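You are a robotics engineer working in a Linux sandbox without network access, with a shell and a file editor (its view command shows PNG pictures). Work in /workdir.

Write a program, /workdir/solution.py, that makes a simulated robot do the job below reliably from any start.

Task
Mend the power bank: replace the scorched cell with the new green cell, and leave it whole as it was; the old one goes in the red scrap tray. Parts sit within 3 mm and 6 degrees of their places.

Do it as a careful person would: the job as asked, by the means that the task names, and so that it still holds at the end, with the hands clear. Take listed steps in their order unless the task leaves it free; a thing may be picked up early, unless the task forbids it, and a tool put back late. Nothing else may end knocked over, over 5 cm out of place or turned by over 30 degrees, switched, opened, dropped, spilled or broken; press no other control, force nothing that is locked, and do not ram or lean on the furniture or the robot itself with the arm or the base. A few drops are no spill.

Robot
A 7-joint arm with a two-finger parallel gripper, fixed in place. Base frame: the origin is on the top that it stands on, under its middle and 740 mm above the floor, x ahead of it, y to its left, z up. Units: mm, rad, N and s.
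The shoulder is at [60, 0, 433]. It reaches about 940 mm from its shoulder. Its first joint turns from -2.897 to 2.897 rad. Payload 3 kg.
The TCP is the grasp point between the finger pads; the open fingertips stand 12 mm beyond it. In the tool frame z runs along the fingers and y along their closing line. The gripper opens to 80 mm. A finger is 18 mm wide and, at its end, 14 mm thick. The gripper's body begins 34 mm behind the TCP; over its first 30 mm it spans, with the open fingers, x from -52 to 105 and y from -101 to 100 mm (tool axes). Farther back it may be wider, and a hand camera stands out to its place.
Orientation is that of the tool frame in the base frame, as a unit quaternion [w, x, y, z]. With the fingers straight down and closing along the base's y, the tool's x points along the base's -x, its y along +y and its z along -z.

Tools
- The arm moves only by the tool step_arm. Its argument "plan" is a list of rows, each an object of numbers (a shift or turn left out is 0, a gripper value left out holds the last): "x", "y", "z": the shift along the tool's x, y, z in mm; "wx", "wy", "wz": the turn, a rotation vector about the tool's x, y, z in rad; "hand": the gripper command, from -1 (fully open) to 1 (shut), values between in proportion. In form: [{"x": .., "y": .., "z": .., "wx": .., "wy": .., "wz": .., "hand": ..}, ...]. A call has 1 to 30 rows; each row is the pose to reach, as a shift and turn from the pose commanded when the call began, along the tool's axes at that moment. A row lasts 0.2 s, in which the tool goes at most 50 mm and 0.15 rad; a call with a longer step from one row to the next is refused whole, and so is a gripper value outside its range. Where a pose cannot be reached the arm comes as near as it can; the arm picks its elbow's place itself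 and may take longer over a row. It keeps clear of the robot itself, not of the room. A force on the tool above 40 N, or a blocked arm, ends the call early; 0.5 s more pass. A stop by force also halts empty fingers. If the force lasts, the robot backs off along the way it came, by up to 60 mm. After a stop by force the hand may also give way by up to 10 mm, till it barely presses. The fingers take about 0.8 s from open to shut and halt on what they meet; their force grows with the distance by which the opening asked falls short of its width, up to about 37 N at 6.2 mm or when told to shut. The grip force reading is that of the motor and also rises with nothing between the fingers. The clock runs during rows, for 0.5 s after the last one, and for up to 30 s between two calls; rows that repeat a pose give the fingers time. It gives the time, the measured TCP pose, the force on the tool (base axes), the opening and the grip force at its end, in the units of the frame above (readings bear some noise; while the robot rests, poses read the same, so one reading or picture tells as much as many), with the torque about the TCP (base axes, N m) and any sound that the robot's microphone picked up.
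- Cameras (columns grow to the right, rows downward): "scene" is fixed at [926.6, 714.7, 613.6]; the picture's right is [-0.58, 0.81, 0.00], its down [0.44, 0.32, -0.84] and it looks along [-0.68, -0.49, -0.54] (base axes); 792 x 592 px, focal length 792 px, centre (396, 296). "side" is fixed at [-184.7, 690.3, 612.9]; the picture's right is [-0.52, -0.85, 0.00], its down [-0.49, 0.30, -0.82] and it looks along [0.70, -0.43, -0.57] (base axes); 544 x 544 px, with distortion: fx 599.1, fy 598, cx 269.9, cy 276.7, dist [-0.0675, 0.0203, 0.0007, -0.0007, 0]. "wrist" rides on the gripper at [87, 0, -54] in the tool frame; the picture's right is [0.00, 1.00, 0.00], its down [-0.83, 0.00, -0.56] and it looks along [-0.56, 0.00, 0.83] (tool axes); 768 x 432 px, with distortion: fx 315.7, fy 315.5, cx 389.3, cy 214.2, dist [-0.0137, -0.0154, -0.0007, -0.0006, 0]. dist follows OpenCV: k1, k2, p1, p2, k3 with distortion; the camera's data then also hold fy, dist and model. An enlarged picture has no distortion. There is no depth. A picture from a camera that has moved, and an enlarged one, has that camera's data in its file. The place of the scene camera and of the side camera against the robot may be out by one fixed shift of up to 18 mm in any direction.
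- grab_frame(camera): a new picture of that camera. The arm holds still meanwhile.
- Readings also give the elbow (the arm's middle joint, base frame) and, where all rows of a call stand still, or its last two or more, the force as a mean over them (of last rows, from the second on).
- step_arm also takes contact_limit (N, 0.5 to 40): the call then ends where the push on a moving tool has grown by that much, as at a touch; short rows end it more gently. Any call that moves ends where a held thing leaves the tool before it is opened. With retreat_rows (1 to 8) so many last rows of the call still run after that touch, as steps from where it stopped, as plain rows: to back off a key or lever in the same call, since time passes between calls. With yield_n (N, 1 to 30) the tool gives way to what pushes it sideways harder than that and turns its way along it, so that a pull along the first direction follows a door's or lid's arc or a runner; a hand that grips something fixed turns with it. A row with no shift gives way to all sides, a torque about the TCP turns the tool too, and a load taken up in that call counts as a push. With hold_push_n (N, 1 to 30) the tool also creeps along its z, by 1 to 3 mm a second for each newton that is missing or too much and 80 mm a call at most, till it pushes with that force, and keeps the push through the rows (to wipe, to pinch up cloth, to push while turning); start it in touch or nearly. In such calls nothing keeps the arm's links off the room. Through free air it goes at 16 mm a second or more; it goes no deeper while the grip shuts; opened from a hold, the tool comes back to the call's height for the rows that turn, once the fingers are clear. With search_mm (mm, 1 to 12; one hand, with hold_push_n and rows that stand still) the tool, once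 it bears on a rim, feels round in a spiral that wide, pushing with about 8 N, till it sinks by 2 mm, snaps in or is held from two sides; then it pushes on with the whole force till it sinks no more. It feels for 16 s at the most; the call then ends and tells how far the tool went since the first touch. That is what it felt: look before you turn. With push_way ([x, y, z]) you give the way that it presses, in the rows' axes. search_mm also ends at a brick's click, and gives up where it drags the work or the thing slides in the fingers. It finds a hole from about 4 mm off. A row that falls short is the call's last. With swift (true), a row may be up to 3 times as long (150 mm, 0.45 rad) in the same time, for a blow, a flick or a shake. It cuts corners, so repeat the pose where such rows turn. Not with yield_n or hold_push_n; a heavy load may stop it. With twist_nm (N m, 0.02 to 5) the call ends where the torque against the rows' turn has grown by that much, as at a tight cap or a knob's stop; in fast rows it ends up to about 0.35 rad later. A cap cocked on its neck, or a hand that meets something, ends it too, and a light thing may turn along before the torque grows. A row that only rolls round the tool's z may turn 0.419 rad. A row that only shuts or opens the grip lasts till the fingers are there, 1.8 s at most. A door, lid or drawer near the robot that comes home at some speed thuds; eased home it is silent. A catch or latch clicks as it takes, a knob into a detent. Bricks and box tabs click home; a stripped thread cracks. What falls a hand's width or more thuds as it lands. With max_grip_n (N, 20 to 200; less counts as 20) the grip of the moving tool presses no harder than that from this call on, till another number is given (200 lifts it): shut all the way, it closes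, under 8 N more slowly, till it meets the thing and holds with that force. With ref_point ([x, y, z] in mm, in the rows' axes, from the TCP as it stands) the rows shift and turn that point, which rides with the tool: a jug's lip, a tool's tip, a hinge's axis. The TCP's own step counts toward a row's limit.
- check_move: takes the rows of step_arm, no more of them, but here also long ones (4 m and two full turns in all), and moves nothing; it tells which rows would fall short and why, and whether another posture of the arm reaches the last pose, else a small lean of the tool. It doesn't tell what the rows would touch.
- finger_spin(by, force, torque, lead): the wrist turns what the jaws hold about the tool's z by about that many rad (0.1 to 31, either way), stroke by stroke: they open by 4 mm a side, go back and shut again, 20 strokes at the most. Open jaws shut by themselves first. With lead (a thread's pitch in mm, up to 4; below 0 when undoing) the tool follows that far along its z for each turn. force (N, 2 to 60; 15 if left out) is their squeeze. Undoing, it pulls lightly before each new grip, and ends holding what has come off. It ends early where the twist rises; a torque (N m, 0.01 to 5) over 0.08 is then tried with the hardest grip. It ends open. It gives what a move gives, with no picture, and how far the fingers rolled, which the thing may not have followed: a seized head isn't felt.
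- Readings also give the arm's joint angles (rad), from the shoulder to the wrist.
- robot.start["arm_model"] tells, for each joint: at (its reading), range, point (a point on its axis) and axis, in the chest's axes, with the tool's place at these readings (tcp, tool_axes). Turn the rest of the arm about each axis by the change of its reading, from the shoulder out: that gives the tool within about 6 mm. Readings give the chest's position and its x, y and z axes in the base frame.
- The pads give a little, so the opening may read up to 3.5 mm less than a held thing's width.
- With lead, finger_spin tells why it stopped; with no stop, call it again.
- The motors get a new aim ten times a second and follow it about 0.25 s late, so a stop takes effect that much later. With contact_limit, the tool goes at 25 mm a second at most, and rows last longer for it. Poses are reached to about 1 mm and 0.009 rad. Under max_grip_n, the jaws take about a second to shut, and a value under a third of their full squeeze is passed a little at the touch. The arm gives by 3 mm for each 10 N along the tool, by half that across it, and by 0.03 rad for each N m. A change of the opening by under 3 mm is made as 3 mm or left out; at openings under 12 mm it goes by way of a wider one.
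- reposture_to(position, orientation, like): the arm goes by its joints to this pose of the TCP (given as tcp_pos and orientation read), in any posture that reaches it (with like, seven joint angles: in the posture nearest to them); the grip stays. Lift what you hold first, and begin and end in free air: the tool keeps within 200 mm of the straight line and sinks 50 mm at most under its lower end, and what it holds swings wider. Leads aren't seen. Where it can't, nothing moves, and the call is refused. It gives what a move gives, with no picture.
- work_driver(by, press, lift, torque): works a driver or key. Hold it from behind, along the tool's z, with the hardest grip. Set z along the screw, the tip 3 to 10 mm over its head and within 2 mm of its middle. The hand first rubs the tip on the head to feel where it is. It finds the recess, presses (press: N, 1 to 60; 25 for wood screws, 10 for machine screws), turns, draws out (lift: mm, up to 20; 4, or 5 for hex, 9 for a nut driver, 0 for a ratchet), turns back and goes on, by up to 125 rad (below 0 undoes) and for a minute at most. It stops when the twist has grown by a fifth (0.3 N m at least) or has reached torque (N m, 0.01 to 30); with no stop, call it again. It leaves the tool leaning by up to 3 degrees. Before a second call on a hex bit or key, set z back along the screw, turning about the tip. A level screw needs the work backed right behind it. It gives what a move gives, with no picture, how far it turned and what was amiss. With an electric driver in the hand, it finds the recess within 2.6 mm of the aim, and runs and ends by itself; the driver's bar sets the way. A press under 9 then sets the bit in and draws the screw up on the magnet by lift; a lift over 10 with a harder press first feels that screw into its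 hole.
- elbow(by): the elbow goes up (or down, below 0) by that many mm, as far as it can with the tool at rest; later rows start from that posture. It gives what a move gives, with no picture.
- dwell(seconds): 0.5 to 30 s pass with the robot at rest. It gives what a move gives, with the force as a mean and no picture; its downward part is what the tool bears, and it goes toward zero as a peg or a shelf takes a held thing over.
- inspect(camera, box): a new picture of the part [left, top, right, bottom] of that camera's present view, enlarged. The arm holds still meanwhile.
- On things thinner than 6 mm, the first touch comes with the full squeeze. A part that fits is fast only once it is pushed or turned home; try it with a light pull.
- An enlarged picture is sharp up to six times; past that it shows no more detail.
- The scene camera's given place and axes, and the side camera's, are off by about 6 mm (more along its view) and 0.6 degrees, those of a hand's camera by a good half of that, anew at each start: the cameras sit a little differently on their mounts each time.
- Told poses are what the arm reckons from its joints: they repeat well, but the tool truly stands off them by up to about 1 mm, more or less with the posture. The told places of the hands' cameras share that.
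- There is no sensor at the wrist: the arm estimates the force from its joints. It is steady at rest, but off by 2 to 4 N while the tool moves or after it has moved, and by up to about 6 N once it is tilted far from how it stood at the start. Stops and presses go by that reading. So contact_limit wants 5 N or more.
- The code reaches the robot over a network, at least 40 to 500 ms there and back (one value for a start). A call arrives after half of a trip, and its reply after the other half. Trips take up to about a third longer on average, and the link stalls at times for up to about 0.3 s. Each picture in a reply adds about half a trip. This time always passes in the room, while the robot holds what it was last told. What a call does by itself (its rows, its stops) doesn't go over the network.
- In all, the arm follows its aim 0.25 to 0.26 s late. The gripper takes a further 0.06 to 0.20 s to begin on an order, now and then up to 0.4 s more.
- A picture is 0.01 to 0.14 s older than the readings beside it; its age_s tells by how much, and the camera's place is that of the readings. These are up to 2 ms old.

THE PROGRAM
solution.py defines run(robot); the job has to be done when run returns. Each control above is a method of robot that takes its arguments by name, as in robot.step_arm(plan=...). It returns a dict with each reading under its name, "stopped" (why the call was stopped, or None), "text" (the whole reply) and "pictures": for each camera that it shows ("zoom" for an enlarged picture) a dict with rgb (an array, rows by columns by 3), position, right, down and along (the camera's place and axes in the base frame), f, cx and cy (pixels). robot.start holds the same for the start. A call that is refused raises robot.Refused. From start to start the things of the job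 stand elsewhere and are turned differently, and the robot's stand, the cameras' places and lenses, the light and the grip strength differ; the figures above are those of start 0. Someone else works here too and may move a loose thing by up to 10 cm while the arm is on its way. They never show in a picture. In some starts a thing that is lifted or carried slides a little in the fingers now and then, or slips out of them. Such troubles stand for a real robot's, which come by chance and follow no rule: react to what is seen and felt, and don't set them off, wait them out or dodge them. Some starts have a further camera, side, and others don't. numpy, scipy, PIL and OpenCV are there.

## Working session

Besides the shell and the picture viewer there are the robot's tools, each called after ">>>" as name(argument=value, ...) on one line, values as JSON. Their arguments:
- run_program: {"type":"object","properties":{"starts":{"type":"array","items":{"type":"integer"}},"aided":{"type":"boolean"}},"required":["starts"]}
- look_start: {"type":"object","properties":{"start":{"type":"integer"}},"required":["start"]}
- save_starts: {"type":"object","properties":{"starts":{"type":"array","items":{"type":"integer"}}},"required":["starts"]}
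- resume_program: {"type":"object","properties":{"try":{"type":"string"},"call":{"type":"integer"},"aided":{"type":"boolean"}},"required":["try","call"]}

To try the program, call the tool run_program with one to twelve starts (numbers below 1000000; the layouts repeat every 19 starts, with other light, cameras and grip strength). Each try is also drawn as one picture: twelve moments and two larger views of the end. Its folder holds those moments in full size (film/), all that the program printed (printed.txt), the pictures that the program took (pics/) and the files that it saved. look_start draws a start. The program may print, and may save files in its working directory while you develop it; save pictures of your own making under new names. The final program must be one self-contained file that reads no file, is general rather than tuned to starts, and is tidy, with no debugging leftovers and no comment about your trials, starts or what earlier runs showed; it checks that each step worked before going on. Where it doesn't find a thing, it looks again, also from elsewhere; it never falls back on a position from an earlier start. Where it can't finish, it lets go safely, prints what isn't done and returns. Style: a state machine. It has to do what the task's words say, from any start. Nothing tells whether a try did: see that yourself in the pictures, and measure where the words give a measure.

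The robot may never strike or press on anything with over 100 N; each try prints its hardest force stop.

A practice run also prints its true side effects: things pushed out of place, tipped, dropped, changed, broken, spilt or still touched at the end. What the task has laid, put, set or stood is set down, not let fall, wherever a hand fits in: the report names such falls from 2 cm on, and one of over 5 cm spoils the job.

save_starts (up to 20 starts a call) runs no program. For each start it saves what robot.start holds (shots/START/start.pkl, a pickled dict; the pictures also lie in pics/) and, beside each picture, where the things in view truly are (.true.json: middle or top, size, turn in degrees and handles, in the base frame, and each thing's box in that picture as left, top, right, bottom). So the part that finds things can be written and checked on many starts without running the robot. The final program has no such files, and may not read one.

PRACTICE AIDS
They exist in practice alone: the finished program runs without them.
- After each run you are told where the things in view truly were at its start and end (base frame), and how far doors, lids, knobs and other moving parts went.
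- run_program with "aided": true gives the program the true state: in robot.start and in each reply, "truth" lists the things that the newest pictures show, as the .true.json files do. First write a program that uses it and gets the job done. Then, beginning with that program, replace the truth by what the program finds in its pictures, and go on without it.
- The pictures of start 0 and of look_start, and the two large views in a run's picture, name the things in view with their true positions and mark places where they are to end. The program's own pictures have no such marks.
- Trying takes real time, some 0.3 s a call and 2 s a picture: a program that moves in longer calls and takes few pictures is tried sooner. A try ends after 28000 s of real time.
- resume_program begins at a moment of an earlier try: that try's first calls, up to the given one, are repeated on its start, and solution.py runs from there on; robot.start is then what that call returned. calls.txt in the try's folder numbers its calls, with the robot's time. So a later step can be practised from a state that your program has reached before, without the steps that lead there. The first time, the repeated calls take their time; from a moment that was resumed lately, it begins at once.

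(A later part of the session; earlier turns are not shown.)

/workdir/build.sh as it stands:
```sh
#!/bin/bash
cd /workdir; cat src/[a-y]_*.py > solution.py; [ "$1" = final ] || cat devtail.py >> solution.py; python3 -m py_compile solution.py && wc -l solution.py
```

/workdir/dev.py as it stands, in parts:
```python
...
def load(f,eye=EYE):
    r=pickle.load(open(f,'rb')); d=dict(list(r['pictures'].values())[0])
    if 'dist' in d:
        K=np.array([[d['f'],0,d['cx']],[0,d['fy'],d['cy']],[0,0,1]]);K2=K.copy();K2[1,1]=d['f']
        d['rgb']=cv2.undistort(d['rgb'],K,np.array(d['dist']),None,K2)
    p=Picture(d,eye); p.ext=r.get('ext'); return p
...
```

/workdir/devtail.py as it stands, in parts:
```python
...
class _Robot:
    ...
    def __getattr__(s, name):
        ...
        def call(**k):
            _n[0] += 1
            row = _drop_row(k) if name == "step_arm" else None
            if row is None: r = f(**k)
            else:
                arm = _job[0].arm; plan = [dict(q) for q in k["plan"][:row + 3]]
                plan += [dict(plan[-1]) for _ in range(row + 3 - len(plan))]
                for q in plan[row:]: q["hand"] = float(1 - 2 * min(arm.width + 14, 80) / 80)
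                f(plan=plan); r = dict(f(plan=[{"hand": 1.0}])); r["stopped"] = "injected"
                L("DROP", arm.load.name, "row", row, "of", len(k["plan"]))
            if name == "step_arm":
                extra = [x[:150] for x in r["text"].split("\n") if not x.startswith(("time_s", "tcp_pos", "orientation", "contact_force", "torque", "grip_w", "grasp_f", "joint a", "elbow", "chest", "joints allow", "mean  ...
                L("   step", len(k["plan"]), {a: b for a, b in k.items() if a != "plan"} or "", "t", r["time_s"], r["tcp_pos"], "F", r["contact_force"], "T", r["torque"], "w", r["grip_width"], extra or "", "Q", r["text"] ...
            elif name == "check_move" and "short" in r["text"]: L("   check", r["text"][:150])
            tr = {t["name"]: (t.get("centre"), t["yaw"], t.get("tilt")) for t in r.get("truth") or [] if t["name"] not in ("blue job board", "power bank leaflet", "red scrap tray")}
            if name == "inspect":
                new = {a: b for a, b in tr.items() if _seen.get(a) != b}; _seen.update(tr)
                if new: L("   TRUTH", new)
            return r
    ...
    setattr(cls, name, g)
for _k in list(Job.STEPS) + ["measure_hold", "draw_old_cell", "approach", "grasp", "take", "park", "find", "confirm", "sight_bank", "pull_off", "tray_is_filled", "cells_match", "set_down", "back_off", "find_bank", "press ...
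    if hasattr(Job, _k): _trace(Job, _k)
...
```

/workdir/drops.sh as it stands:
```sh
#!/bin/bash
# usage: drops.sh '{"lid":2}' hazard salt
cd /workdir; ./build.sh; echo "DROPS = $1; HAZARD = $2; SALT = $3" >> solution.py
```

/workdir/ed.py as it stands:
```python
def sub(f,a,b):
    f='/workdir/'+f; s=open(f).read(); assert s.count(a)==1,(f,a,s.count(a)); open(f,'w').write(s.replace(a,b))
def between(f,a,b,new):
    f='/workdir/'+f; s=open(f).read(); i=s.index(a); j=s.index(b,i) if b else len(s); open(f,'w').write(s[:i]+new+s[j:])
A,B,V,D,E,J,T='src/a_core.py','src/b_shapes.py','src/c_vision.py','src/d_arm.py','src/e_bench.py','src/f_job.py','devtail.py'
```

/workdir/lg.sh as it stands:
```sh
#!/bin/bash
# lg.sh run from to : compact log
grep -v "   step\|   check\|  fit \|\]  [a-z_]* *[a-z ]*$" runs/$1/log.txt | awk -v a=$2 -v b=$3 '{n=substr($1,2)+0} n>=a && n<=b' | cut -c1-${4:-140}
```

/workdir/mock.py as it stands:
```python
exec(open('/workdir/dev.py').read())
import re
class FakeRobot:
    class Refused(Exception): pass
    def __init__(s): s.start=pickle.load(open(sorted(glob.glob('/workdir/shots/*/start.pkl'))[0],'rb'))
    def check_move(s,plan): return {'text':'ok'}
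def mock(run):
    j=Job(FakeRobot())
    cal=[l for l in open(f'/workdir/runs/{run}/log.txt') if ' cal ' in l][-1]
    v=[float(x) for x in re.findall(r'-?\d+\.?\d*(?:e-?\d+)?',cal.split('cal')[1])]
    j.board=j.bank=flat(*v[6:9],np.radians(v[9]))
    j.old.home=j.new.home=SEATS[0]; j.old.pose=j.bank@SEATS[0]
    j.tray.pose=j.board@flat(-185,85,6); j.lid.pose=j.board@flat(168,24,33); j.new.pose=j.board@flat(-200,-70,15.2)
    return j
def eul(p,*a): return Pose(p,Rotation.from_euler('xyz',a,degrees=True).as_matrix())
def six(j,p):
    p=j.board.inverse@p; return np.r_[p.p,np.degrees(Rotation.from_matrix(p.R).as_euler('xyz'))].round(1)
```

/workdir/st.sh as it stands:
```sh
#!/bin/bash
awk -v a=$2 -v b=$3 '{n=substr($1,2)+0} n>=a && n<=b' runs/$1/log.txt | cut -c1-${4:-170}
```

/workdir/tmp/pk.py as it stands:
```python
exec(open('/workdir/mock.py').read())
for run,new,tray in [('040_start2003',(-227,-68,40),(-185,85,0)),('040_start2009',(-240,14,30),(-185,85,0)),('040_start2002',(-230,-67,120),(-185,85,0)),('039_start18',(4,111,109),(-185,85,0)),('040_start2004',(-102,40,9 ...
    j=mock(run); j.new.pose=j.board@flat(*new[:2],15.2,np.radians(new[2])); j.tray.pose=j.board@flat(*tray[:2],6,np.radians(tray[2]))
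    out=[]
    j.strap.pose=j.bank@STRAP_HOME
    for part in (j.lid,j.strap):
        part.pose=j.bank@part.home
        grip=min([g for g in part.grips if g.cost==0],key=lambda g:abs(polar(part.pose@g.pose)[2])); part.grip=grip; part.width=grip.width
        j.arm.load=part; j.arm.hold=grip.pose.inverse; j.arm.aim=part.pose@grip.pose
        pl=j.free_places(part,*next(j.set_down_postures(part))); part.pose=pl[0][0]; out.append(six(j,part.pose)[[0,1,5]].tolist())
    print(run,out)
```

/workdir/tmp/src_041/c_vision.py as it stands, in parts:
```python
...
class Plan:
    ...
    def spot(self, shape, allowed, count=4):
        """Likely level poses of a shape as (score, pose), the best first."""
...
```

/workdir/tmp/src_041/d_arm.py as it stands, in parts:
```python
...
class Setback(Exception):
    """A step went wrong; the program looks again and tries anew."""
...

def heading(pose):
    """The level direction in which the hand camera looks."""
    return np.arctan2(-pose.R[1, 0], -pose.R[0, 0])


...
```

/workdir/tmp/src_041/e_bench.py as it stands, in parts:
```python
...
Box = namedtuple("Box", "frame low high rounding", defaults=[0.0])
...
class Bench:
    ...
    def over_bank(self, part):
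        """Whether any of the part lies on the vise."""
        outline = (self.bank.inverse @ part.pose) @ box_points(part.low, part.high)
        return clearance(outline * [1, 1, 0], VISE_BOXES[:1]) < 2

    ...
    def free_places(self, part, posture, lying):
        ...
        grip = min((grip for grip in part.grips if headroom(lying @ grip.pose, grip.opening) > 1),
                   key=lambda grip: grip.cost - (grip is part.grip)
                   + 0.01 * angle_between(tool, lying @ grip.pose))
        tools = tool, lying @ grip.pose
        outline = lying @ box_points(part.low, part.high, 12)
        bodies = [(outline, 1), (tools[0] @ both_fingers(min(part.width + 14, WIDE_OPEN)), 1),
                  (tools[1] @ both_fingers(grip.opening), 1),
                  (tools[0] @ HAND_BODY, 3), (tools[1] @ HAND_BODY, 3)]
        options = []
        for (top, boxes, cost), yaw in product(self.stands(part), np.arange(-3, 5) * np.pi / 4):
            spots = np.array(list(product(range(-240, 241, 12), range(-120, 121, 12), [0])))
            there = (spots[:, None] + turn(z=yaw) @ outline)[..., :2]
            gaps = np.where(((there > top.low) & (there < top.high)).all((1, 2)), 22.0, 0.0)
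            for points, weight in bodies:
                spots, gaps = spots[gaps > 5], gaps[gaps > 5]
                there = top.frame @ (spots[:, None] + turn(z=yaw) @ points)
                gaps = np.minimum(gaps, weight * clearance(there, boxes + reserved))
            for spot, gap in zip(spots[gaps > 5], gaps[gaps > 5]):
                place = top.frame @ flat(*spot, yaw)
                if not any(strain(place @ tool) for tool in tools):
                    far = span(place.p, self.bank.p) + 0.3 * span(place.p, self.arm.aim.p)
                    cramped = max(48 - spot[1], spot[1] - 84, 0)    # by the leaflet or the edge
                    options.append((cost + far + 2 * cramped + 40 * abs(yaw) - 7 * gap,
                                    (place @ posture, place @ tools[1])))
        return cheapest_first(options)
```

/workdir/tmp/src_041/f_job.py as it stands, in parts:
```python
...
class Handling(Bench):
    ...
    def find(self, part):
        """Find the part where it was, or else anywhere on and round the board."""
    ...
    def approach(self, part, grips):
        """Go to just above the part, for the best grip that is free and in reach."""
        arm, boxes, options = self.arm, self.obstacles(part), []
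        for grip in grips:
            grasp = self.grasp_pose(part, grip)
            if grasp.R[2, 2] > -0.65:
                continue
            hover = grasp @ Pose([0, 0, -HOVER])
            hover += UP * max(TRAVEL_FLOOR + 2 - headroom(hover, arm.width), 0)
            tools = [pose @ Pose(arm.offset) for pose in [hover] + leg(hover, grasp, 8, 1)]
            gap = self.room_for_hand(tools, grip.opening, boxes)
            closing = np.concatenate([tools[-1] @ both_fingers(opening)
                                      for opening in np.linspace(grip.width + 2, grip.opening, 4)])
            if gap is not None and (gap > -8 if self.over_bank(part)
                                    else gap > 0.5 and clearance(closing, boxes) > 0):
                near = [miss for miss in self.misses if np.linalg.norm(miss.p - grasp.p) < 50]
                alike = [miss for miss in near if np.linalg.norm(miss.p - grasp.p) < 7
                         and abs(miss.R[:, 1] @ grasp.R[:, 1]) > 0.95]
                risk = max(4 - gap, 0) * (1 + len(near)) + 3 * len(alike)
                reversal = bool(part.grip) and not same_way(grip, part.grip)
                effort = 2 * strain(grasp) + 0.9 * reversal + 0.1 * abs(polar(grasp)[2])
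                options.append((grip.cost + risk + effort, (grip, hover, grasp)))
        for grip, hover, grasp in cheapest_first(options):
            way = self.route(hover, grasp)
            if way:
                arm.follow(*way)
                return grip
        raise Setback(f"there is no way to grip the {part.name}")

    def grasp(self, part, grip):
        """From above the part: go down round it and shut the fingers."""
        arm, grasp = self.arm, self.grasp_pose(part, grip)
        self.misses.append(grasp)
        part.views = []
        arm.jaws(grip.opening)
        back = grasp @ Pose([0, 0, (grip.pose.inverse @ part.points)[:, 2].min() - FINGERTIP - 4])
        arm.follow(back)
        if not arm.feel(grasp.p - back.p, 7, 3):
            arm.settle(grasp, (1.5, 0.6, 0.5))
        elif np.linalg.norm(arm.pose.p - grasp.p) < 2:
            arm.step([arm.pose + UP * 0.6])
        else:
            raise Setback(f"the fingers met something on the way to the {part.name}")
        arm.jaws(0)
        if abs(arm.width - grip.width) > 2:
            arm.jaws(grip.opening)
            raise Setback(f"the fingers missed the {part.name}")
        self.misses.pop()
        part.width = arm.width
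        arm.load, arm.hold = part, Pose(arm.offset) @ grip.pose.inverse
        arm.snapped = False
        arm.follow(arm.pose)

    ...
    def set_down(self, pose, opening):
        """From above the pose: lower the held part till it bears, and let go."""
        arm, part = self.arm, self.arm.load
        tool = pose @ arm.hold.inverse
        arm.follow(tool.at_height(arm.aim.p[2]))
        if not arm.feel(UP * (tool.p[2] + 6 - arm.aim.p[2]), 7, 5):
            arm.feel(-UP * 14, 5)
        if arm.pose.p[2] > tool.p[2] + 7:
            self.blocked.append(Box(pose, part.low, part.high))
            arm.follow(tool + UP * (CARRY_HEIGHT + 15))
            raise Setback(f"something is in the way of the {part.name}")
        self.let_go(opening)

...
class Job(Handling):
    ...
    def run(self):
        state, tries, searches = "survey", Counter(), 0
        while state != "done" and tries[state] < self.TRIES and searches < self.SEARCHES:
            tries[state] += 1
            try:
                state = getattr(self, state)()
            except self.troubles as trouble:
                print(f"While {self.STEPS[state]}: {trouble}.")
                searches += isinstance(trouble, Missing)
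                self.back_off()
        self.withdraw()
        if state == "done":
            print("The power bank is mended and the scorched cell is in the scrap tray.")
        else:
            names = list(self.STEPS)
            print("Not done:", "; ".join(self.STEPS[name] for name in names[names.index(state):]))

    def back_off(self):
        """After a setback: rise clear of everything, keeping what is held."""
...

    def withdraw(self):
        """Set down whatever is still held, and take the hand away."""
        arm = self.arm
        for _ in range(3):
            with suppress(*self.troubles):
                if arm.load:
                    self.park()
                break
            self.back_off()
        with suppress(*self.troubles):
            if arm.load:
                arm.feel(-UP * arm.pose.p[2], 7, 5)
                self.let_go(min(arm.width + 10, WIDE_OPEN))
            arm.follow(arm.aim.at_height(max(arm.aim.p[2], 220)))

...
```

>>> run_program(starts=[20,21,22,26,28,31,33,35,37], aided=true)

```text
start 20: the program ran to its end; ended at 321 s after 292 calls; force stops 0; side effects: none; picture: runs/042_start20/film.png
truly, at the start (base frame, mm): green cell middle [293.0, -50.0, 15.0], turned -162.0 degrees; power bank lid middle [499.0, -173.0, 49.0], turned 135.0 degrees; red scrap tray top [428.0, 18.0, 10.0], turned 135.0 degrees; clamped power bank middle [499.0, -173.0, 29.0], turned 135.0 degrees; blue job board middle [488.0, -184.0, 9.0], turned 135.0 degrees; scrap tray middle [428.0, 18.0, 19.0], turned 135.0 degrees; power bank leaflet middle [329.0, -427.0, 133.0], turned 129.0 degrees
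truly, at the end (base frame, mm): green cell middle [520.0, -173.0, 45.0], turned 135.0 degrees; power bank lid middle [499.0, -173.0, 49.0], turned 135.0 degrees; scorched cell middle [428.0, 19.0, 19.0], turned 135.0 degrees; red scrap tray top [428.0, 18.0, 10.0], turned 135.0 degrees; clamped power bank middle [499.0, -173.0, 29.0], turned 135.0 degrees; blue job board middle [488.0, -184.0, 9.0], turned 135.0 degrees; scrap tray middle [428.0, 18.0, 19.0], turned 135.0 degrees; power bank leaflet middle [329.0, -427.0, 133.0], turned 129.0 degrees
While taking off the lid: the lid has left the fingers.
While taking off the strap: the strap is not where it was expected.
While putting the strap back: the strap has left the fingers.
The power bank is mended and the scorched cell is in the scrap tray.

start 21: the program ran to its end; ended at 338 s after 284 calls; force stops 0; side effects: none; picture: runs/042_start21/film.png
truly, at the start (base frame, mm): green cell middle [214.0, 267.0, 15.0], turned -85.0 degrees; power bank lid middle [425.0, 280.0, 49.0], turned -180.0 degrees; red scrap tray top [240.0, 365.0, 10.0], turned -180.0 degrees; clamped power bank middle [425.0, 280.0, 29.0], turned -180.0 degrees; blue job board middle [425.0, 265.0, 9.0], turned -180.0 degrees; power bank leaflet middle [401.0, -27.0, 133.0], turned 172.0 degrees; scrap tray middle [240.0, 365.0, 19.0], turned -180.0 degrees
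truly, at the end (base frame, mm): green cell middle [441.0, 295.0, 45.0], turned -180.0 degrees; power bank lid middle [425.0, 280.0, 49.0], turned 180.0 degrees; scorched cell middle [240.0, 362.0, 19.0], turned -180.0 degrees; red scrap tray top [240.0, 365.0, 10.0], turned 180.0 degrees; clamped power bank middle [425.0, 280.0, 29.0], turned 180.0 degrees; blue job board middle [425.0, 265.0, 9.0], turned -180.0 degrees; scrap tray middle [240.0, 365.0, 19.0], turned 180.0 degrees; power bank leaflet middle [401.0, -27.0, 133.0], turned 172.0 degrees
While taking off the lid: the lid has left the fingers.
While taking off the strap: the strap is not where it was expected.
While taking off the strap: the strap has left the fingers.
The power bank is mended and the scorched cell is in the scrap tray.

start 22: the program ran to its end; ended at 476 s after 427 calls; force stops 0; side effects: none; picture: runs/042_start22/film.png
truly, at the start (base frame, mm): green cell middle [580.0, 143.0, 15.0], turned 89.0 degrees; power bank lid middle [475.0, 180.0, 49.0], turned -180.0 degrees; red scrap tray top [290.0, 265.0, 10.0], turned -180.0 degrees; scrap tray middle [290.0, 265.0, 19.0], turned -180.0 degrees; clamped power bank middle [475.0, 180.0, 29.0], turned -180.0 degrees; blue job board middle [475.0, 165.0, 9.0], turned -180.0 degrees
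truly, at the end (base frame, mm): green cell middle [491.0, 165.0, 45.0], turned 180.0 degrees; green cell middle [439.0, 276.0, 15.0], turned -179.0 degrees; cell strap middle [400.0, 240.0, 14.0], turned -87.0 degrees; power bank lid middle [616.0, 241.0, 20.0], turned -180.0 degrees; scorched cell middle [290.0, 265.0, 19.0], turned 180.0 degrees; red scrap tray top [290.0, 265.0, 10.0], turned 180.0 degrees; clamped power bank middle [475.0, 180.0, 29.0], turned 180.0 degrees; blue job board middle [475.0, 165.0, 9.0], turned 180.0 degrees; scrap tray middle [290.0, 265.0, 19.0], turned 180.0 degrees; power bank leaflet middle [499.0, -126.0, 133.0], turned 174.0 degrees
While taking off the lid: the lid has left the fingers.
While putting in the new cell: the new cell has to be gripped anew.
While putting in the new cell: the fingers met something on the way to the new cell.
While putting in the new cell: the fingers met something on the way to the new cell.
While putting in the new cell: the new cell has to be gripped anew.
While putting in the new cell: the new cell has to be gripped anew.
While putting in the new cell: the fingers met something on the way to the new cell.
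While putting in the new cell: the new cell has to be gripped anew.
While putting in the new cell: the new cell has to be gripped anew.
While putting in the new cell: the new cell has to be gripped anew.
While putting in the new cell: the new cell has to be gripped anew.
While putting in the new cell: the new cell has to be gripped anew.
While putting in the new cell: the new cell has to be gripped anew.
While putting in the new cell: the new cell has to be gripped anew.
While putting in the new cell: the new cell has to be gripped anew.
Not done: putting in the new cell; putting the strap back; putting the lid back; checking the result

start 26: the program ran to its end; ended at 310 s after 299 calls; force stops 0; side effects: none; picture: runs/042_start26/film.png
truly, at the start (base frame, mm): green cell middle [253.0, -23.0, 15.0], turned 83.0 degrees; power bank lid middle [463.0, -138.0, 49.0], turned 135.0 degrees; red scrap tray top [392.0, 53.0, 10.0], turned 135.0 degrees; clamped power bank middle [463.0, -138.0, 29.0], turned 135.0 degrees; blue job board middle [453.0, -148.0, 9.0], turned 135.0 degrees; power bank leaflet middle [199.0, -325.0, 133.0], turned 139.0 degrees; scrap tray middle [392.0, 53.0, 19.0], turned 135.0 degrees
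truly, at the end (base frame, mm): green cell middle [486.0, -138.0, 45.0], turned 135.0 degrees; power bank lid middle [463.0, -138.0, 49.0], turned 135.0 degrees; scorched cell middle [394.0, 55.0, 19.0], turned 135.0 degrees; red scrap tray top [392.0, 53.0, 10.0], turned 135.0 degrees; clamped power bank middle [463.0, -138.0, 29.0], turned 135.0 degrees; blue job board middle [453.0, -148.0, 9.0], turned 135.0 degrees; scrap tray middle [392.0, 53.0, 19.0], turned 135.0 degrees; power bank leaflet middle [199.0, -325.0, 133.0], turned 139.0 degrees
While taking off the lid: the lid has left the fingers.
While taking off the strap: the strap has left the fingers.
While putting the strap back: the strap has to be gripped anew.
The power bank is mended and the scorched cell is in the scrap tray.

start 28: the program ran to its end; ended at 412 s after 396 calls; force stops 0; side effects: none; picture: runs/042_start28/film.png
truly, at the start (base frame, mm): green cell middle [373.0, 320.0, 15.0], turned -88.0 degrees; power bank lid middle [475.0, 280.0, 49.0], turned -180.0 degrees; red scrap tray top [240.0, 288.0, 10.0], turned -87.0 degrees; scrap tray middle [240.0, 288.0, 19.0], turned -87.0 degrees; clamped power bank middle [475.0, 280.0, 29.0], turned -180.0 degrees; blue job board middle [475.0, 265.0, 9.0], turned -180.0 degrees; power bank leaflet middle [446.0, -37.0, 133.0], turned -172.0 degrees
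truly, at the end (base frame, mm): green cell middle [492.0, 296.0, 45.0], turned 180.0 degrees; power bank lid middle [495.0, 281.0, 74.0], turned -180.0 degrees; scorched cell middle [246.0, 287.0, 19.0], turned -87.0 degrees; red scrap tray top [240.0, 288.0, 10.0], turned -87.0 degrees; clamped power bank middle [475.0, 280.0, 29.0], turned -180.0 degrees; blue job board middle [475.0, 265.0, 9.0], turned -180.0 degrees; scrap tray middle [240.0, 288.0, 19.0], turned -87.0 degrees; power bank leaflet middle [446.0, -37.0, 133.0], turned -172.0 degrees
While taking off the lid: the lid has left the fingers.
While taking off the strap: the strap has left the fingers.
While putting in the new cell: the new cell has to be gripped anew.
While putting the strap back: the strap has to be gripped anew.
While putting the strap back: the strap has to be gripped anew.
While putting the lid back: the lid catches on the way down.
While putting the lid back: there is no place for the lid.
While putting the lid back: there is no place for the lid.
While putting the lid back: there is no place for the lid.
While putting the lid back: there is no place for the lid.
While putting the lid back: there is no place for the lid.
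While putting the lid back: there is no place for the lid.
While putting the lid back: there is no place for the lid.
While putting the lid back: there is no place for the lid.
While putting the lid back: there is no place for the lid.
While putting the lid back: there is no place for the lid.
While putting the lid back: there is no place for the lid.
While putting the lid back: there is no place for the lid.
While putting the lid back: there is no place for the lid.
Not done: putting the lid back; checking the result

start 31: the program ran to its end; ended at 1059 s after 860 calls; force stops 0; side effects: none; picture: runs/042_start31/film.png
truly, at the start (base frame, mm): green cell middle [187.0, 266.0, 15.0], turned -28.0 degrees; power bank lid middle [425.0, 280.0, 49.0], turned -180.0 degrees; red scrap tray top [240.0, 365.0, 10.0], turned -180.0 degrees; clamped power bank middle [425.0, 280.0, 29.0], turned -180.0 degrees; blue job board middle [425.0, 265.0, 9.0], turned -180.0 degrees; power bank leaflet middle [505.0, -23.0, 133.0], turned 175.0 degrees; scrap tray middle [240.0, 365.0, 19.0], turned -180.0 degrees
truly, at the end (base frame, mm): green cell middle [443.0, 265.0, 45.0], turned -180.0 degrees; green cell middle [443.0, 296.0, 45.0], turned -180.0 degrees; cell strap middle [458.0, 281.0, 53.0], turned 180.0 degrees; power bank lid middle [582.0, 304.0, 20.0], turned -180.0 degrees; scorched cell middle [241.0, 363.0, 19.0], turned -180.0 degrees; red scrap tray top [241.0, 366.0, 10.0], turned -180.0 degrees; clamped power bank middle [427.0, 281.0, 29.0], turned -180.0 degrees; blue job board middle [426.0, 266.0, 9.0], turned 180.0 degrees; power bank leaflet middle [505.0, -23.0, 133.0], turned 175.0 degrees; scrap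 tray middle [241.0, 366.0, 19.0], turned -180.0 degrees
While taking off the lid: the lid has left the fingers.
While taking off the strap: the strap has left the fingers.
While putting in the new cell: the new cell has to be gripped anew.
While putting the lid back: the lid catches on the way down.
While putting the lid back: the lid has to be gripped anew.
While putting the lid back: the lid catches on the way down.
While putting the lid back: the lid has to be gripped anew.
While putting the lid back: the lid catches on the way down.
While putting the lid back: the lid has to be gripped anew.
While putting the lid back: the lid catches on the way down.
While putting the lid back: the lid has to be gripped anew.
While putting the lid back: the lid catches on the way down.
While putting the lid back: the lid has to be gripped anew.
While putting the lid back: the lid catches on the way down.
While putting the lid back: the lid has to be gripped anew.
While putting the lid back: the lid catches on the way down.
While putting the lid back: the lid has to be gripped anew.
Not done: putting the lid back; checking the result

start 33: the program ran to its end; ended at 495 s after 393 calls; force stops 0; side effects: none; picture: runs/042_start33/film.png
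truly, at the start (base frame, mm): green cell middle [244.0, 615.0, 15.0], turned 120.0 degrees; power bank lid middle [230.0, 375.0, 49.0], turned 90.0 degrees; red scrap tray top [315.0, 560.0, 10.0], turned 90.0 degrees; clamped power bank middle [230.0, 375.0, 29.0], turned 90.0 degrees
truly, at the end (base frame, mm): green cell middle [209.0, 361.0, 45.0], turned 88.0 degrees; green cell middle [244.0, 615.0, 15.0], turned 120.0 degrees; cell strap middle [224.0, 346.0, 53.0], turned 87.0 degrees; power bank lid middle [317.0, 82.0, 18.0], turned 20.0 degrees; scorched cell middle [240.0, 360.0, 45.0], turned 87.0 degrees; red scrap tray top [315.0, 560.0, 10.0], turned 90.0 degrees; power bank leaflet middle [-64.0, 483.0, 133.0], turned 93.0 degrees; clamped power bank middle [225.0, 377.0, 29.0], turned 87.0 degrees; blue job board middle [215.0, 375.0, 9.0], turned 90.0 degrees; scrap tray middle [315.0, 560.0, 19.0], turned 90.0 degrees; pencil middle [-303.0, 769.0, 89.0], turned 151.0 degrees
While taking off the lid: the lid has left the fingers.
While taking off the lid: the lid is not where it was expected.
While taking off the lid: the lid has left the fingers.
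While taking off the lid: the lid is not to be found.
While taking off the lid: the arm was stopped: stopped in row 5: the held thing left the tool; the commanded pose is now the measured one.
While taking off the lid: the lid is not to be found.
While taking off the lid: the lid is not to be found.
While taking off the lid: the lid is not to be found.
While taking off the lid: the lid is not to be found.
Not done: taking off the lid; telling which cell is scorched; taking off the strap; putting the scorched cell in the scrap tray; putting in the new cell; putting the strap back; putting the lid back; checking the result

start 35: the program ran to its end; ended at 303 s after 262 calls; force stops 0; side effects: none; picture: runs/042_start35/film.png
truly, at the start (base frame, mm): green cell middle [262.0, -6.0, 15.0], turned -122.0 degrees; power bank lid middle [463.0, -138.0, 49.0], turned 135.0 degrees; red scrap tray top [392.0, 53.0, 10.0], turned 135.0 degrees; power bank leaflet middle [232.0, -331.0, 133.0], turned 136.0 degrees; clamped power bank middle [463.0, -138.0, 29.0], turned 135.0 degrees; blue job board middle [453.0, -148.0, 9.0], turned 135.0 degrees
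truly, at the end (base frame, mm): green cell middle [485.0, -138.0, 45.0], turned 135.0 degrees; power bank lid middle [463.0, -137.0, 49.0], turned 135.0 degrees; scorched cell middle [392.0, 51.0, 19.0], turned 135.0 degrees; red scrap tray top [392.0, 53.0, 10.0], turned 135.0 degrees; clamped power bank middle [463.0, -137.0, 29.0], turned 135.0 degrees; blue job board middle [453.0, -148.0, 9.0], turned 135.0 degrees; scrap tray middle [392.0, 53.0, 19.0], turned 135.0 degrees; power bank leaflet middle [232.0, -331.0, 133.0], turned 136.0 degrees
While taking off the lid: the lid has left the fingers.
The power bank is mended and the scorched cell is in the scrap tray.

start 37: the program ran to its end; ended at 299 s after 265 calls; force stops 0; side effects: none; picture: runs/042_start37/film.png
truly, at the start (base frame, mm): green cell middle [479.0, 391.0, 15.0], turned -71.0 degrees; power bank lid middle [475.0, 280.0, 49.0], turned -180.0 degrees; red scrap tray top [290.0, 365.0, 10.0], turned -180.0 degrees; scrap tray middle [290.0, 365.0, 19.0], turned -180.0 degrees; clamped power bank middle [475.0, 280.0, 29.0], turned -180.0 degrees; blue job board middle [475.0, 265.0, 9.0], turned -180.0 degrees
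truly, at the end (base frame, mm): green cell middle [491.0, 295.0, 45.0], turned 180.0 degrees; power bank lid middle [475.0, 280.0, 49.0], turned 180.0 degrees; scorched cell middle [290.0, 368.0, 19.0], turned -180.0 degrees; red scrap tray top [290.0, 365.0, 10.0], turned 180.0 degrees; clamped power bank middle [475.0, 280.0, 29.0], turned 180.0 degrees; blue job board middle [475.0, 265.0, 9.0], turned -180.0 degrees; scrap tray middle [290.0, 365.0, 19.0], turned 180.0 degrees; power bank leaflet middle [407.0, -38.0, 133.0], turned 178.0 degrees
While taking off the lid: the lid has left the fingers.
While taking off the strap: the strap has left the fingers.
The power bank is mended and the scorched cell is in the scrap tray.
```

```bash
cd /workdir
echo "== 28"; ./lg.sh 042_start28 28 75 120 | cut -c1-120 | grep -v "grip \[\|TRUTH"; ./lg.sh 042_start28 290 400 130 | grep -v TRUTH | head -34
```

```text
== 28
[29] REMOVE_LID
[32]   found lid [-0.29, -0.0, 63.0, 0.0, 0.0, -0.04]
[42]   hold [ 0.46 -0.38 -9.48] [ 0.12 -0.33 -0.07]
[45]   hold [ 0.3  -0.25 -9.46] [ 0.07 -0.33 -0.02]
[46]   home [ 0.01 -0.43 62.58 -0.   -0.   -0.  ]
[48] DROP lid row 3 of 14
[48] SETBACK the lid has left the fingers
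[48] REMOVE_LID
[55]   found lid [45.78, 94.34, 33.1, 0.0, 0.0, -10.89]
[61]   found lid [45.22, 94.72, 33.1, 0.0, 0.0, -11.12]
[61] READ_BAY
[65] REMOVE_STRAP
[75]   hold [-0.23 -0.58  4.11] [-0.03  0.81 -0.23]
[290]   grip [-38.     0.     1.     0.     3.14   0.  ] [58.6  74.    2.13]
[300]   hold [-37.84  -0.22   1.34] [-0.21 -0.48 -0.01]
[303]   hold [-37.79  -0.44   1.48] [-0.09 -0.36  0.09]
[303]   carry -> True [-0.28, -1.09, 62.58, -0.01, -0.22, -0.13]
[308]   hold [-37.16  -0.44  -0.95] [-0.06 -3.52  0.14]
[312]   hold [-37.31  -0.45  -2.67] [ 0.14 -6.63  0.1 ]
[316]   hold [-35.81  -0.42  -6.42] [  0.19 -12.59   0.06]
[320]   hold [-33.69  -0.72 -11.9 ] [  0.28 -21.82   0.1 ]
[324]   hold [-30.61  -0.39 -15.94] [  0.06 -29.97   0.2 ]
[328]   hold [-27.1   -0.49 -20.71] [  0.1  -39.18   0.23]
[332]   hold [-22.42  -0.69 -23.97] [  0.24 -48.4    0.23]
[336]   hold [-19.86  -0.8  -26.33] [  0.15 -54.17   0.42]
[340]   hold [-19.57  -0.58 -26.22] [  0.13 -54.7    0.29]
[344]   hold [-19.38  -0.5  -26.56] [  0.08 -55.15   0.36]
[344] SETBACK the lid catches on the way down
[345] FIT_LID
[347]   carry -> False [132.0, 60.0, 63.0, 135.0, -90.0, 0.0]
[347] SETBACK there is no place for the lid
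[348] FIT_LID
[350]   carry -> False [132.0, 60.0, 63.0, 135.0, -90.0, 0.0]
[350] SETBACK there is no place for the lid
[351] FIT_LID
[353]   carry -> False [132.0, 60.0, 63.0, 135.0, -90.0, 0.0]
[353] SETBACK there is no place for the lid
[354] FIT_LID
[356]   carry -> False [132.0, 60.0, 63.0, 135.0, -90.0, 0.0]
[356] SETBACK there is no place for the lid
[357] FIT_LID
[359]   carry -> False [132.0, 60.0, 63.0, 135.0, -90.0, 0.0]
[359] SETBACK there is no place for the lid
[360] FIT_LID
[362]   carry -> False [132.0, 60.0, 63.0, 135.0, -90.0, 0.0]
[362] SETBACK there is no place for the lid
[363] FIT_LID
```

```bash
cd /workdir && echo "== 31"; ./lg.sh 042_start31 28 80 150 | grep -v "grip \[" | head -30; grep -c . runs/042_start31/log.txt; grep "  home\|  cal" runs/042_start31/log.txt runs/042_start28/log.txt runs/042_start35/log.txt runs/042_start37/log.txt| cut -c1-150
```

```text
== 31
[29] REMOVE_LID
[32]   found lid [0.09, 0.09, 63.0, 0.0, 0.0, 0.03]
[43]   hold [ -0.18  -1.11 -10.25] [-0.06  0.05  0.18]
[46]    TRUTH {'power bank lid': ([424.0, 279.0, 82.0], -180.0, 0)}
[46]   hold [-0.1  -1.46 -9.7 ] [-0.02  0.13  0.25]
[47]   home [-0.8  -0.22 63.43  0.   -0.    0.  ]
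[49] DROP lid row 1 of 11
[49] SETBACK the lid has left the fingers
[49] REMOVE_LID
[52]    TRUTH {'cell strap': ([456.0, 280.0, 53.0], -180.0, 0), 'power bank lid': ([460.0, 391.0, 20.0], 173.0, 180), 'scorched cell': ([441.0, 295.0,
1537
runs/042_start31/log.txt:[26]   cal [-0.24  1.64  2.56 -7.04 -4.43  8.58] [424.7  278.73  -0.39] -0.12448455954438796 [0.96 0.95 1.03]
runs/042_start31/log.txt:[47]   home [-0.8  -0.22 63.43  0.   -0.    0.  ]
runs/042_start31/log.txt:[139]   home [30.72  0.02 61.64 -0.    0.   -0.  ]
runs/042_start28/log.txt:[26]   cal [ 1.24 -0.54 -1.6  -0.42 -4.01  2.82] [475.95 279.81   0.  ] 0.035597791038433885 [1.1  1.11 1.17]
runs/042_start28/log.txt:[46]   home [ 0.01 -0.43 62.58 -0.   -0.   -0.  ]
runs/042_start28/log.txt:[79]   home [30.6   0.13 59.99  0.    0.01  0.01]
runs/042_start35/log.txt:[26]   cal [  1.27   0.54 -11.31  -6.6    1.99  -1.34] [ 462.9  -138.91    0.07] -44.92054749944271 [0.97 1.06 1.24]
runs/042_start35/log.txt:[46]   home [-0.89  0.35 62.79 -0.01  0.   -0.  ]
runs/042_start35/log.txt:[111]   home [31.06  0.77 60.25 -0.    0.01  0.03]
runs/042_start37/log.txt:[26]   cal [ 0.1   0.1  -1.05  4.78  7.77 -3.86] [473.64 278.98   0.1 ] -0.0029706920064272147 [0.86 0.92 1.03]
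runs/042_start37/log.txt:[125]   home [30.37  0.44 62.26  0.    0.01  0.  ]
```

```bash
cd /workdir && echo "== 31"; ./lg.sh 042_start31 49 125 135 | grep -v "TRUTH" | head -24; ./st.sh 042_start31 49 125 900 | grep -o "^\[[0-9]*\]\|'power bank lid': ([^)]*)" | grep -B1 lid | grep -v "^--" | paste - - | head -12; n=$(grep -m1 "FIT_LID" runs/042_start31/log.txt | sed 's/\[\([0-9]*\)\].*/\1/'); ./st.sh 042_start31 $n $((n+34)) 128 | grep "found\|grip\|hold \[\|carry ->\|contact_limit\|not blue"; echo == 28; ./st.sh 042_start28 283 312 128 | grep "found\|contact_limit\|not blue"
```

```text
== 31
[49] DROP lid row 1 of 11
[49] SETBACK the lid has left the fingers
[49] REMOVE_LID
[96]   found lid [34.8, 110.62, 33.1, 0.0, 0.0, -7.32]
[102]   found lid [35.0, 110.56, 33.1, 0.0, 0.0, -7.29]
[102] READ_BAY
[106] REMOVE_STRAP
[108]   grip [0.   0.   3.6  0.   3.14 0.  ] [47. 60.  0.]
[116]   hold [ 0.33 -0.8   3.66] [-0.06  0.69  0.25]
[118] DROP strap row 0 of 2
[118] SETBACK the strap has left the fingers
[118] REMOVE_STRAP
[125]   found strap [30.7, -0.35, 60.5, 0.0, 0.0, -0.08]
[52]	'power bank lid': ([460.0, 391.0, 20.0], 173.0, 180)
[366]   found strap [31.28, 0.2, 61.64, 0.0, 0.0, -0.4]
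[369]   found lid [34.97, 110.49, 33.1, 0.0, 0.0, -7.32]
[371]   grip [0.   0.   1.   0.   3.14 0.  ] [58.6  74.    1.38]
[375]    step 6 {'contact_limit': 7} t 428.8 [460.3, 390.1, 35.6] F [-0.9, -2.0, 0.7] T [0.23, -0.14, 0.07] w 74.2  Q [0.85, 0.8
[381]   hold [-0.14 -1.64  2.33] [-0.26  0.24  0.23]
[384]   hold [-0.02 -1.01  1.92] [-0.35  0.12  0.33]
[384]   carry -> True [-0.81, -0.56, 63.43, 0.17, -0.07, 0.1]
[385]   fit not blue [385] [0.58, 0.35, 0.0, 0.0, 0.0, 0.05] sup 0.91
[387]    step 18 {'contact_limit': 7} t 444.6 [424.9, 280.5, 89.3] F [-1.1, -0.6, 1.5] T [-0.07, -0.22, 0.16] w 58.2 ["stopped i
[389]   hold [ 0.55 -1.35  1.89] [-0.22 -2.03  0.19]
[391]    step 18 {'contact_limit': 7} t 449.4 [425.7, 281.0, 88.8] F [-2.0, -1.2, 3.3] T [0.06, -0.25, 0.11] w 58.2 ["stopped in
[393]   hold [ 0.58 -1.5   1.62] [-0.11 -5.15  0.35]
[395]    step 18 {'contact_limit': 7} t 454.0 [425.6, 279.5, 89.8] F [-0.2, -1.5, 2.4] T [-0.06, -0.07, 0.08] w 58.2 ["stopped i
[397]   hold [ 0.75 -1.04  1.7 ] [-0.21 -5.55  0.35]
[399]    step 18 {'contact_limit': 7} t 458.5 [425.3, 279.2, 89.8] F [-1.4, -1.9, 1.7] T [-0.06, -0.21, 0.09] w 58.2 ["stopped i
== 28
[285]   found strap [30.85, 0.49, 59.99, 0.0, 0.0, 0.38]
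[288]   found lid [45.26, 94.85, 33.1, 0.0, 0.0, -11.17]
[294]    step 5 {'contact_limit': 7} t 309.6 [484.9, 382.5, 34.6] F [-0.9, 2.9, -0.2] T [-0.37, -0.03, 0.32] w 74.1  Q [0.99, 0.
[304]   fit not blue [304] [0.17, 0.53, 0.0, 0.0, 0.0, -0.05] sup 0.99
[306]    step 18 {'contact_limit': 7} t 321.4 [438.8, 281.5, 86.0] F [-1.3, 2.0, 0.6] T [-0.28, -0.19, 0.02] w 58.1 ["stopped in
[310]    step 18 {'contact_limit': 7} t 324.9 [439.8, 281.5, 86.8] F [0.1, 0.8, 0.2] T [-0.03, -0.01, -0.07] w 58.1 ["stopped in
```

```bash
cd /workdir && for s in 28 22 33 20 21 26 35 37; do echo "== $s $(grep -m1 'DROP lid' runs/042_start$s/log.txt)  $(grep -A40 'DROP lid' runs/042_start$s/log.txt | grep -m1 -o "'power bank lid': ([^)]*)")"; done; echo; for d in 021_start18 027_start7 037_start10 039_start2 040_start2001 040_start2011 041_start2017; do n=$(grep -m1 "SETBACK the lid has left" runs/$d/log.txt | sed 's/\[\([0-9]*\)\].*/\1/'); echo "$d $(./st.sh $d $n $n 150 | grep step | cut -c8-62) $(./st.sh $d $n $n 250 | grep -o 'stopped in row [0-9]*') -> $(./lg.sh $d $n $((n+30)) | grep -m1 'found lid')"; done
```

```text
== 28 [48] DROP lid row 3 of 14  'power bank lid': ([520.0, 375.0, 20.0], 169.0, 180)
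== 22 [48] DROP lid row 6 of 11  'power bank lid': ([616.0, 241.0, 20.0], -180.0, 0)
== 33 [89] DROP lid row 0 of 11  'power bank lid': ([263.0, 368.0, 137.0], 88.0, 86)
== 20 [48] DROP lid row 0 of 10  'power bank lid': ([490.0, -220.0, 52.0], -130.0, 36)
== 21 [48] DROP lid row 0 of 11  'power bank lid': ([453.0, 306.0, 50.0], -152.0, 26)
== 26 [48] DROP lid row 4 of 11  'power bank lid': ([534.0, -187.0, 48.0], 138.0, 32)
== 35 [48] DROP lid row 0 of 11  'power bank lid': ([472.0, -142.0, 58.0], 136.0, 11)
== 37 [44] DROP lid row 0 of 2  'power bank lid': ([475.0, 277.0, 54.0], -180.0, 11)

021_start18  step 10  t 48.5 [642.5, 303.1, 76.2] F [-0.1, -0.9, -0 stopped in row 8 -> 
027_start7   step 10  t 215.8 [521.4, -176.9, 91.4] F [0.1, -0.5,  stopped in row 8 -> [200]   found lid [105.77, 13.48, 55.78, -0.37, 25.35, -7.33]
037_start10   step 10  t 263.8 [602.9, 301.2, 84.2] F [-0.1, 0.0, - stopped in row 4 -> [226]   found lid [166.55, 25.38, 33.1, 0.0, 0.0, 1.02]
039_start2   step 11  t 236.9 [546.3, 301.2, 85.7] F [1.3, 3.0, -0 stopped in row 5 -> [241]   found lid [161.53, 22.41, 33.1, 0.0, 0.0, 0.12]
040_start2001   step 3  t 228.7 [643.5, 305.8, 61.0] F [1.6, -0.3, -0 stopped in row 3 -> [236]   found lid [169.02, 26.15, 33.1, 0.0, 0.0, 0.66]
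040_start2011   step 3  t 216.2 [599.6, -239.6, 60.5] F [-2.7, 1.5, - stopped in row 3 -> [198]   found lid [168.05, 23.48, 33.1, 0.0, 0.0, 0.05]
041_start2017   step 11  t 236.7 [600.0, 240.9, 85.2] F [-0.5, 1.7, - stopped in row 5 -> [226]   found lid [157.62, 75.49, 33.1, 0.0, 0.0, -1.6]
```

```bash
cd /workdir && ./lg.sh 042_start22 40 330 110 | grep -v "TRUTH\|hold \[" | grep "found lid\|found new\|carry ->\|SETBACK\|grip \[" | sed -n 1,40p
```

```text
[48] SETBACK the lid has left the fingers
[55]   found lid [140.94, 60.38, 33.1, 0.0, 0.0, 0.06]
[61]   found lid [140.69, 60.76, 33.1, 0.0, 0.0, -0.0]
[67]   grip [0.   0.   3.6  0.   3.14 0.  ] [47. 60.  0.]
[82]   carry -> True [0.0, 72.0, 21.7, 0.0, 0.0, 90.0]
[94]   grip [-4.    3.48  8.62 -0.    3.08 -0.6 ] [17.  22.5  1.5]
[111]   carry -> True [-184.89, 85.39, 19.2, 0.0, 0.0, -0.05]
[124]   found new cell [105.19, -37.05, 15.22, 0.0, 0.0, -90.72]
[126]   grip [ 0.    0.    8.   -2.22  2.22  0.  ] [64. 74.  4.]
[139]   carry -> True [-36.0, 96.0, 15.22, 0.0, 0.0, 0.0]
[145] SETBACK the new cell has to be gripped anew
[149]   found new cell [-35.25, 96.41, 15.22, 0.0, 0.0, 0.4]
[151]   grip [-4.    0.    7.    0.    3.14  0.  ] [17. 32.  0.]
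[155] SETBACK the fingers met something on the way to the new cell
[159]   found new cell [-35.4, 96.25, 15.22, 0.0, 0.0, 0.35]
[161]   grip [-4.    0.    7.    0.    3.14  0.  ] [17. 32.  0.]
[164] SETBACK the fingers met something on the way to the new cell
[168]   found new cell [-35.12, 96.05, 15.22, 0.0, 0.0, 0.3]
[170]   grip [ 0.    0.    8.   -2.22  2.22  0.  ] [64. 74.  4.]
[183]   carry -> True [-36.0, 96.0, 15.22, 0.0, 0.0, 0.0]
[189] SETBACK the new cell has to be gripped anew
[193]   found new cell [-35.9, 96.1, 15.22, 0.0, 0.0, 0.82]
[195]   grip [ 0.    0.    8.   -2.22  2.22  0.  ] [64. 74.  4.]
[208]   carry -> True [-36.0, 96.0, 15.22, 0.0, 0.0, 0.0]
[214] SETBACK the new cell has to be gripped anew
[218]   found new cell [-36.17, 96.17, 15.22, 0.0, 0.0, 0.34]
[220]   grip [-11.     0.     8.     0.     3.14   0.  ] [17.   26.    3.78]
[224] SETBACK the fingers met something on the way to the new cell
[228]   found new cell [-35.97, 95.34, 15.22, 0.0, 0.0, 0.33]
[230]   grip [ 0.    0.    8.   -2.22  2.22  0.  ] [64. 74.  4.]
[243]   carry -> True [-36.0, 96.0, 15.22, 0.0, 0.0, 0.0]
[249] SETBACK the new cell has to be gripped anew
[253]   found new cell [-35.7, 96.2, 15.22, 0.0, 0.0, 0.84]
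[255]   grip [ 0.    0.    8.   -2.22  2.22  0.  ] [64. 74.  4.]
[268]   carry -> True [-36.0, 96.0, 15.22, 0.0, 0.0, 0.0]
[274] SETBACK the new cell has to be gripped anew
[278]   found new cell [-36.31, 96.82, 15.22, 0.0, 0.0, 0.5]
[280]   grip [ 0.    0.    8.   -2.22  2.22  0.  ] [64. 74.  4.]
[293]   carry -> True [-36.0, 96.0, 15.22, 0.0, 0.0, 0.0]
[299] SETBACK the new cell has to be gripped anew
```

```bash
cd /workdir && grep -o "^\[[0-9]*\].*'cell strap': ([^)]*)" runs/042_start22/log.txt | sed "s/ .*'cell strap'/ /" | tr '\n' ';'; echo; ./st.sh 042_start22 136 156 112 | grep "step\|carry\|SETB" | cut -c1-112; grep "carry ->" runs/042_start28/log.txt | head -1
```

```text
[51] : ([506.0, 180.0, 53.0], -180.0, 0);[78] : ([506.0, 180.0, 71.0], -180.0, 0);[82] : ([473.0, 253.0, 51.0], -90.0, 1);[89] : ([475.0, 251.0, 14.0], -90.0, 0);[149] : ([411.0, 244.0, 14.0], -85.0, 0);[159] : ([405.0, 238.0, 15.0], -84.0, 35);[168] : ([404.0, 242.0, 15.0], -84.0, 26);[228] : ([400.0, 240.0, 14.0], -87.0, 0);
[136]  carry
[138]    step 21  t 158.6 [438.0, 274.8, 62.6] F [1.1, 2.4, -1.4] T [-0.1, 0.1, -0.08] w 64.3  Q [0.501, 0.63, 0
[139]   carry -> True [-36.0, 96.0, 15.22, 0.0, 0.0, 0.0]
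[140]    step 2  t 159.9 [439.0, 274.4, 62.5] F [1.2, 2.6, -0.4] T [-0.02, 0.14, -0.07] w 64.3  Q [0.497, 0.632,
[141]    step 7 {'contact_limit': 7} t 161.9 [438.7, 273.5, 31.3] F [1.4, 2.3, -1.6] T [-0.21, 0.25, -0.01] w 64
[142]    step 10 {'contact_limit': 5} t 163.9 [439.0, 274.4, 24.0] F [2.5, 1.8, -1.3] T [-0.17, 0.23, 0.15] w 64
[143]    step 1  t 164.8 [439.1, 274.3, 24.1] F [2.5, 1.9, -1.4] T [-0.17, 0.22, 0.15] w 64.3  Q [0.532, 0.749, 
[144]    step 1  t 165.8 [439.1, 274.3, 24.1] F [2.3, 1.7, -0.9] T [-0.13, 0.24, 0.11] w 78.2  Q [0.532, 0.749, 
[145]    step 3  t 167.0 [439.3, 274.1, 69.3] F [0.8, 2.1, -1.8] T [-0.02, 0.2, 0.06] w 78.2  Q [0.485, 0.611, 0
[145] SETBACK the new cell has to be gripped anew
[146]    step 2  t 168.0 [439.3, 273.9, 81.8] F [1.2, 2.4, -1.4] T [-0.3, 0.22, 0.02] w 78.2  Q [0.469, 0.572, 0
[148]    step 5  t 169.8 [437.7, 311.6, 87.2] F [0.8, 1.5, 1.9] T [0.11, -0.05, 0.01] w 78.2  Q [0.853, 0.663, -
[151]    step 16  t 174.3 [434.5, 276.9, 67.7] F [1.3, 2.6, -0.3] T [-0.32, 0.17, -0.01] w 78.2  Q [0.761, 0.611
[153]    step 1  t 175.8 [434.5, 276.9, 67.6] F [1.3, 2.5, -0.2] T [-0.31, 0.18, 0.0] w 31.9  Q [0.761, 0.611, -
[154]    step 2  t 176.8 [433.9, 276.7, 40.7] F [1.3, 0.8, -1.2] T [-0.19, -0.07, -0.21] w 31.9  Q [0.737, 0.693
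[155]    step 7 {'contact_limit': 7} t 178.9 [434.0, 277.0, 26.2] F [1.2, 1.3, 0.6] T [-0.13, 0.29, -0.02] w 31.
[155] SETBACK the fingers met something on the way to the new cell
[156]    step 3  t 180.2 [434.1, 276.6, 81.9] F [0.5, 1.7, -2.7] T [-0.12, -0.03, -0.03] w 31.9  Q [0.777, 0.567
[127]   carry -> True [-235.4, 7.52, 19.2, 0.0, 0.0, 93.43]
```

```bash
cd /workdir && python3 - <<'EOF'
exec(open('ed.py').read())
sub(D, '''def heading(pose):''', '''class Obstructed(Setback):
    """Something is in the way; it may have been moved there."""


def heading(pose):''')
sub(E, '''        options = []
        for (top, boxes, cost), yaw in product(''', '''        # The lid stays in line with the bank, so that it can't tip off it sideways.
        # Small parts go to the open side, away from the leaflet and the cradles.
        low, high = (-30, 24) if part is self.lid else (48, 84)
        options = []
        for (top, boxes, cost), yaw in product(''')
sub(E, '''                    cramped = max(48 - spot[1], spot[1] - 84, 0)    # by the leaflet or the edge
                    options.append((cost + far + 2 * cramped + 40 * abs(yaw) - 7 * gap,
''', '''                    astray = max(low - spot[1], spot[1] - high, 0)
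                    options.append((cost + far + 2 * astray + 40 * abs(yaw) - 7 * gap,
''')
sub(J, 'raise Setback(f"there is no way to grip the {part.name}")', 'raise Obstructed(f"there is no way to grip the {part.name}")')
sub(J, '''            raise Setback(f"the fingers met something on the way to the {part.name}")''',
'''            self.blocked.append(Box(part.pose, part.low, part.high))
            raise Obstructed(f"the fingers met something on the way to the {part.name}")''')
sub(J, 'raise Setback(f"something is in the way of the {part.name}")', 'raise Obstructed(f"something is in the way of the {part.name}")')
sub(J, '''                self.back_off()
        self.withdraw()
''', '''                self.back_off()
                if isinstance(trouble, Obstructed):
                    self.look_round()
        self.withdraw()
''')
sub(J, '''    def withdraw(self):''', '''    def look_round(self):
        """Find anew the things that lie loose on the board."""
        for part in (self.lid, self.strap, self.new, self.tray):
            if part is not self.arm.load and part.pose is not None and not self.over_bank(part):
                with suppress(*self.troubles):
                    self.find(part)

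    def withdraw(self):''')
sub(T, '"carry", "unwind"]', '"carry", "unwind", "look_round"]')
# injection: release on the spot, rise clear, then shut
sub(T, '''                arm = _job[0].arm; plan = [dict(q) for q in k["plan"][:row + 3]]
                plan += [dict(plan[-1]) for _ in range(row + 3 - len(plan))]
                for q in plan[row:]: q["hand"] = float(1 - 2 * min(arm.width + 14, 80) / 80)
                f(plan=plan); r = dict(f(plan=[{"hand": 1.0}])); r["stopped"] = "injected"
''', '''                arm = _job[0].arm; plan = [dict(q) for q in k["plan"][:row + 3]]
                plan += [dict(plan[-1]) for _ in range(row + 3 - len(plan))]
                for q in plan[row:]: q["hand"] = float(1 - 2 * min(arm.width + 20, 80) / 80)
                f(plan=plan)
                if arm.load.name == "lid": f(plan=[{"z": -20.0}, {"z": -40.0}])
                r = dict(f(plan=[{"hand": 1.0}])); r["stopped"] = "injected"
''')
EOF
awk 'length > 100 {print FILENAME":"FNR}' src/*.py; python3 tmp/pk.py; ./drops.sh '{"strap":1,"lid":1}' 0.22 91
```

```text
040_start2003 [[168.0, 24.0, 0.0], [12.0, 72.0, 90.0]]
040_start2009 [[168.0, 24.0, 0.0], [12.0, 84.0, 90.0]]
040_start2002 [[168.0, 24.0, 0.0], [12.0, 72.0, 90.0]]
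039_start18 [[168.0, 24.0, 0.0], [96.0, 48.0, 0.0]]
040_start2004 [[168.0, 24.0, 0.0], [12.0, 72.0, 90.0]]
040_start2007 [[168.0, 24.0, 0.0], [12.0, 72.0, 90.0]]
1782 solution.py
```

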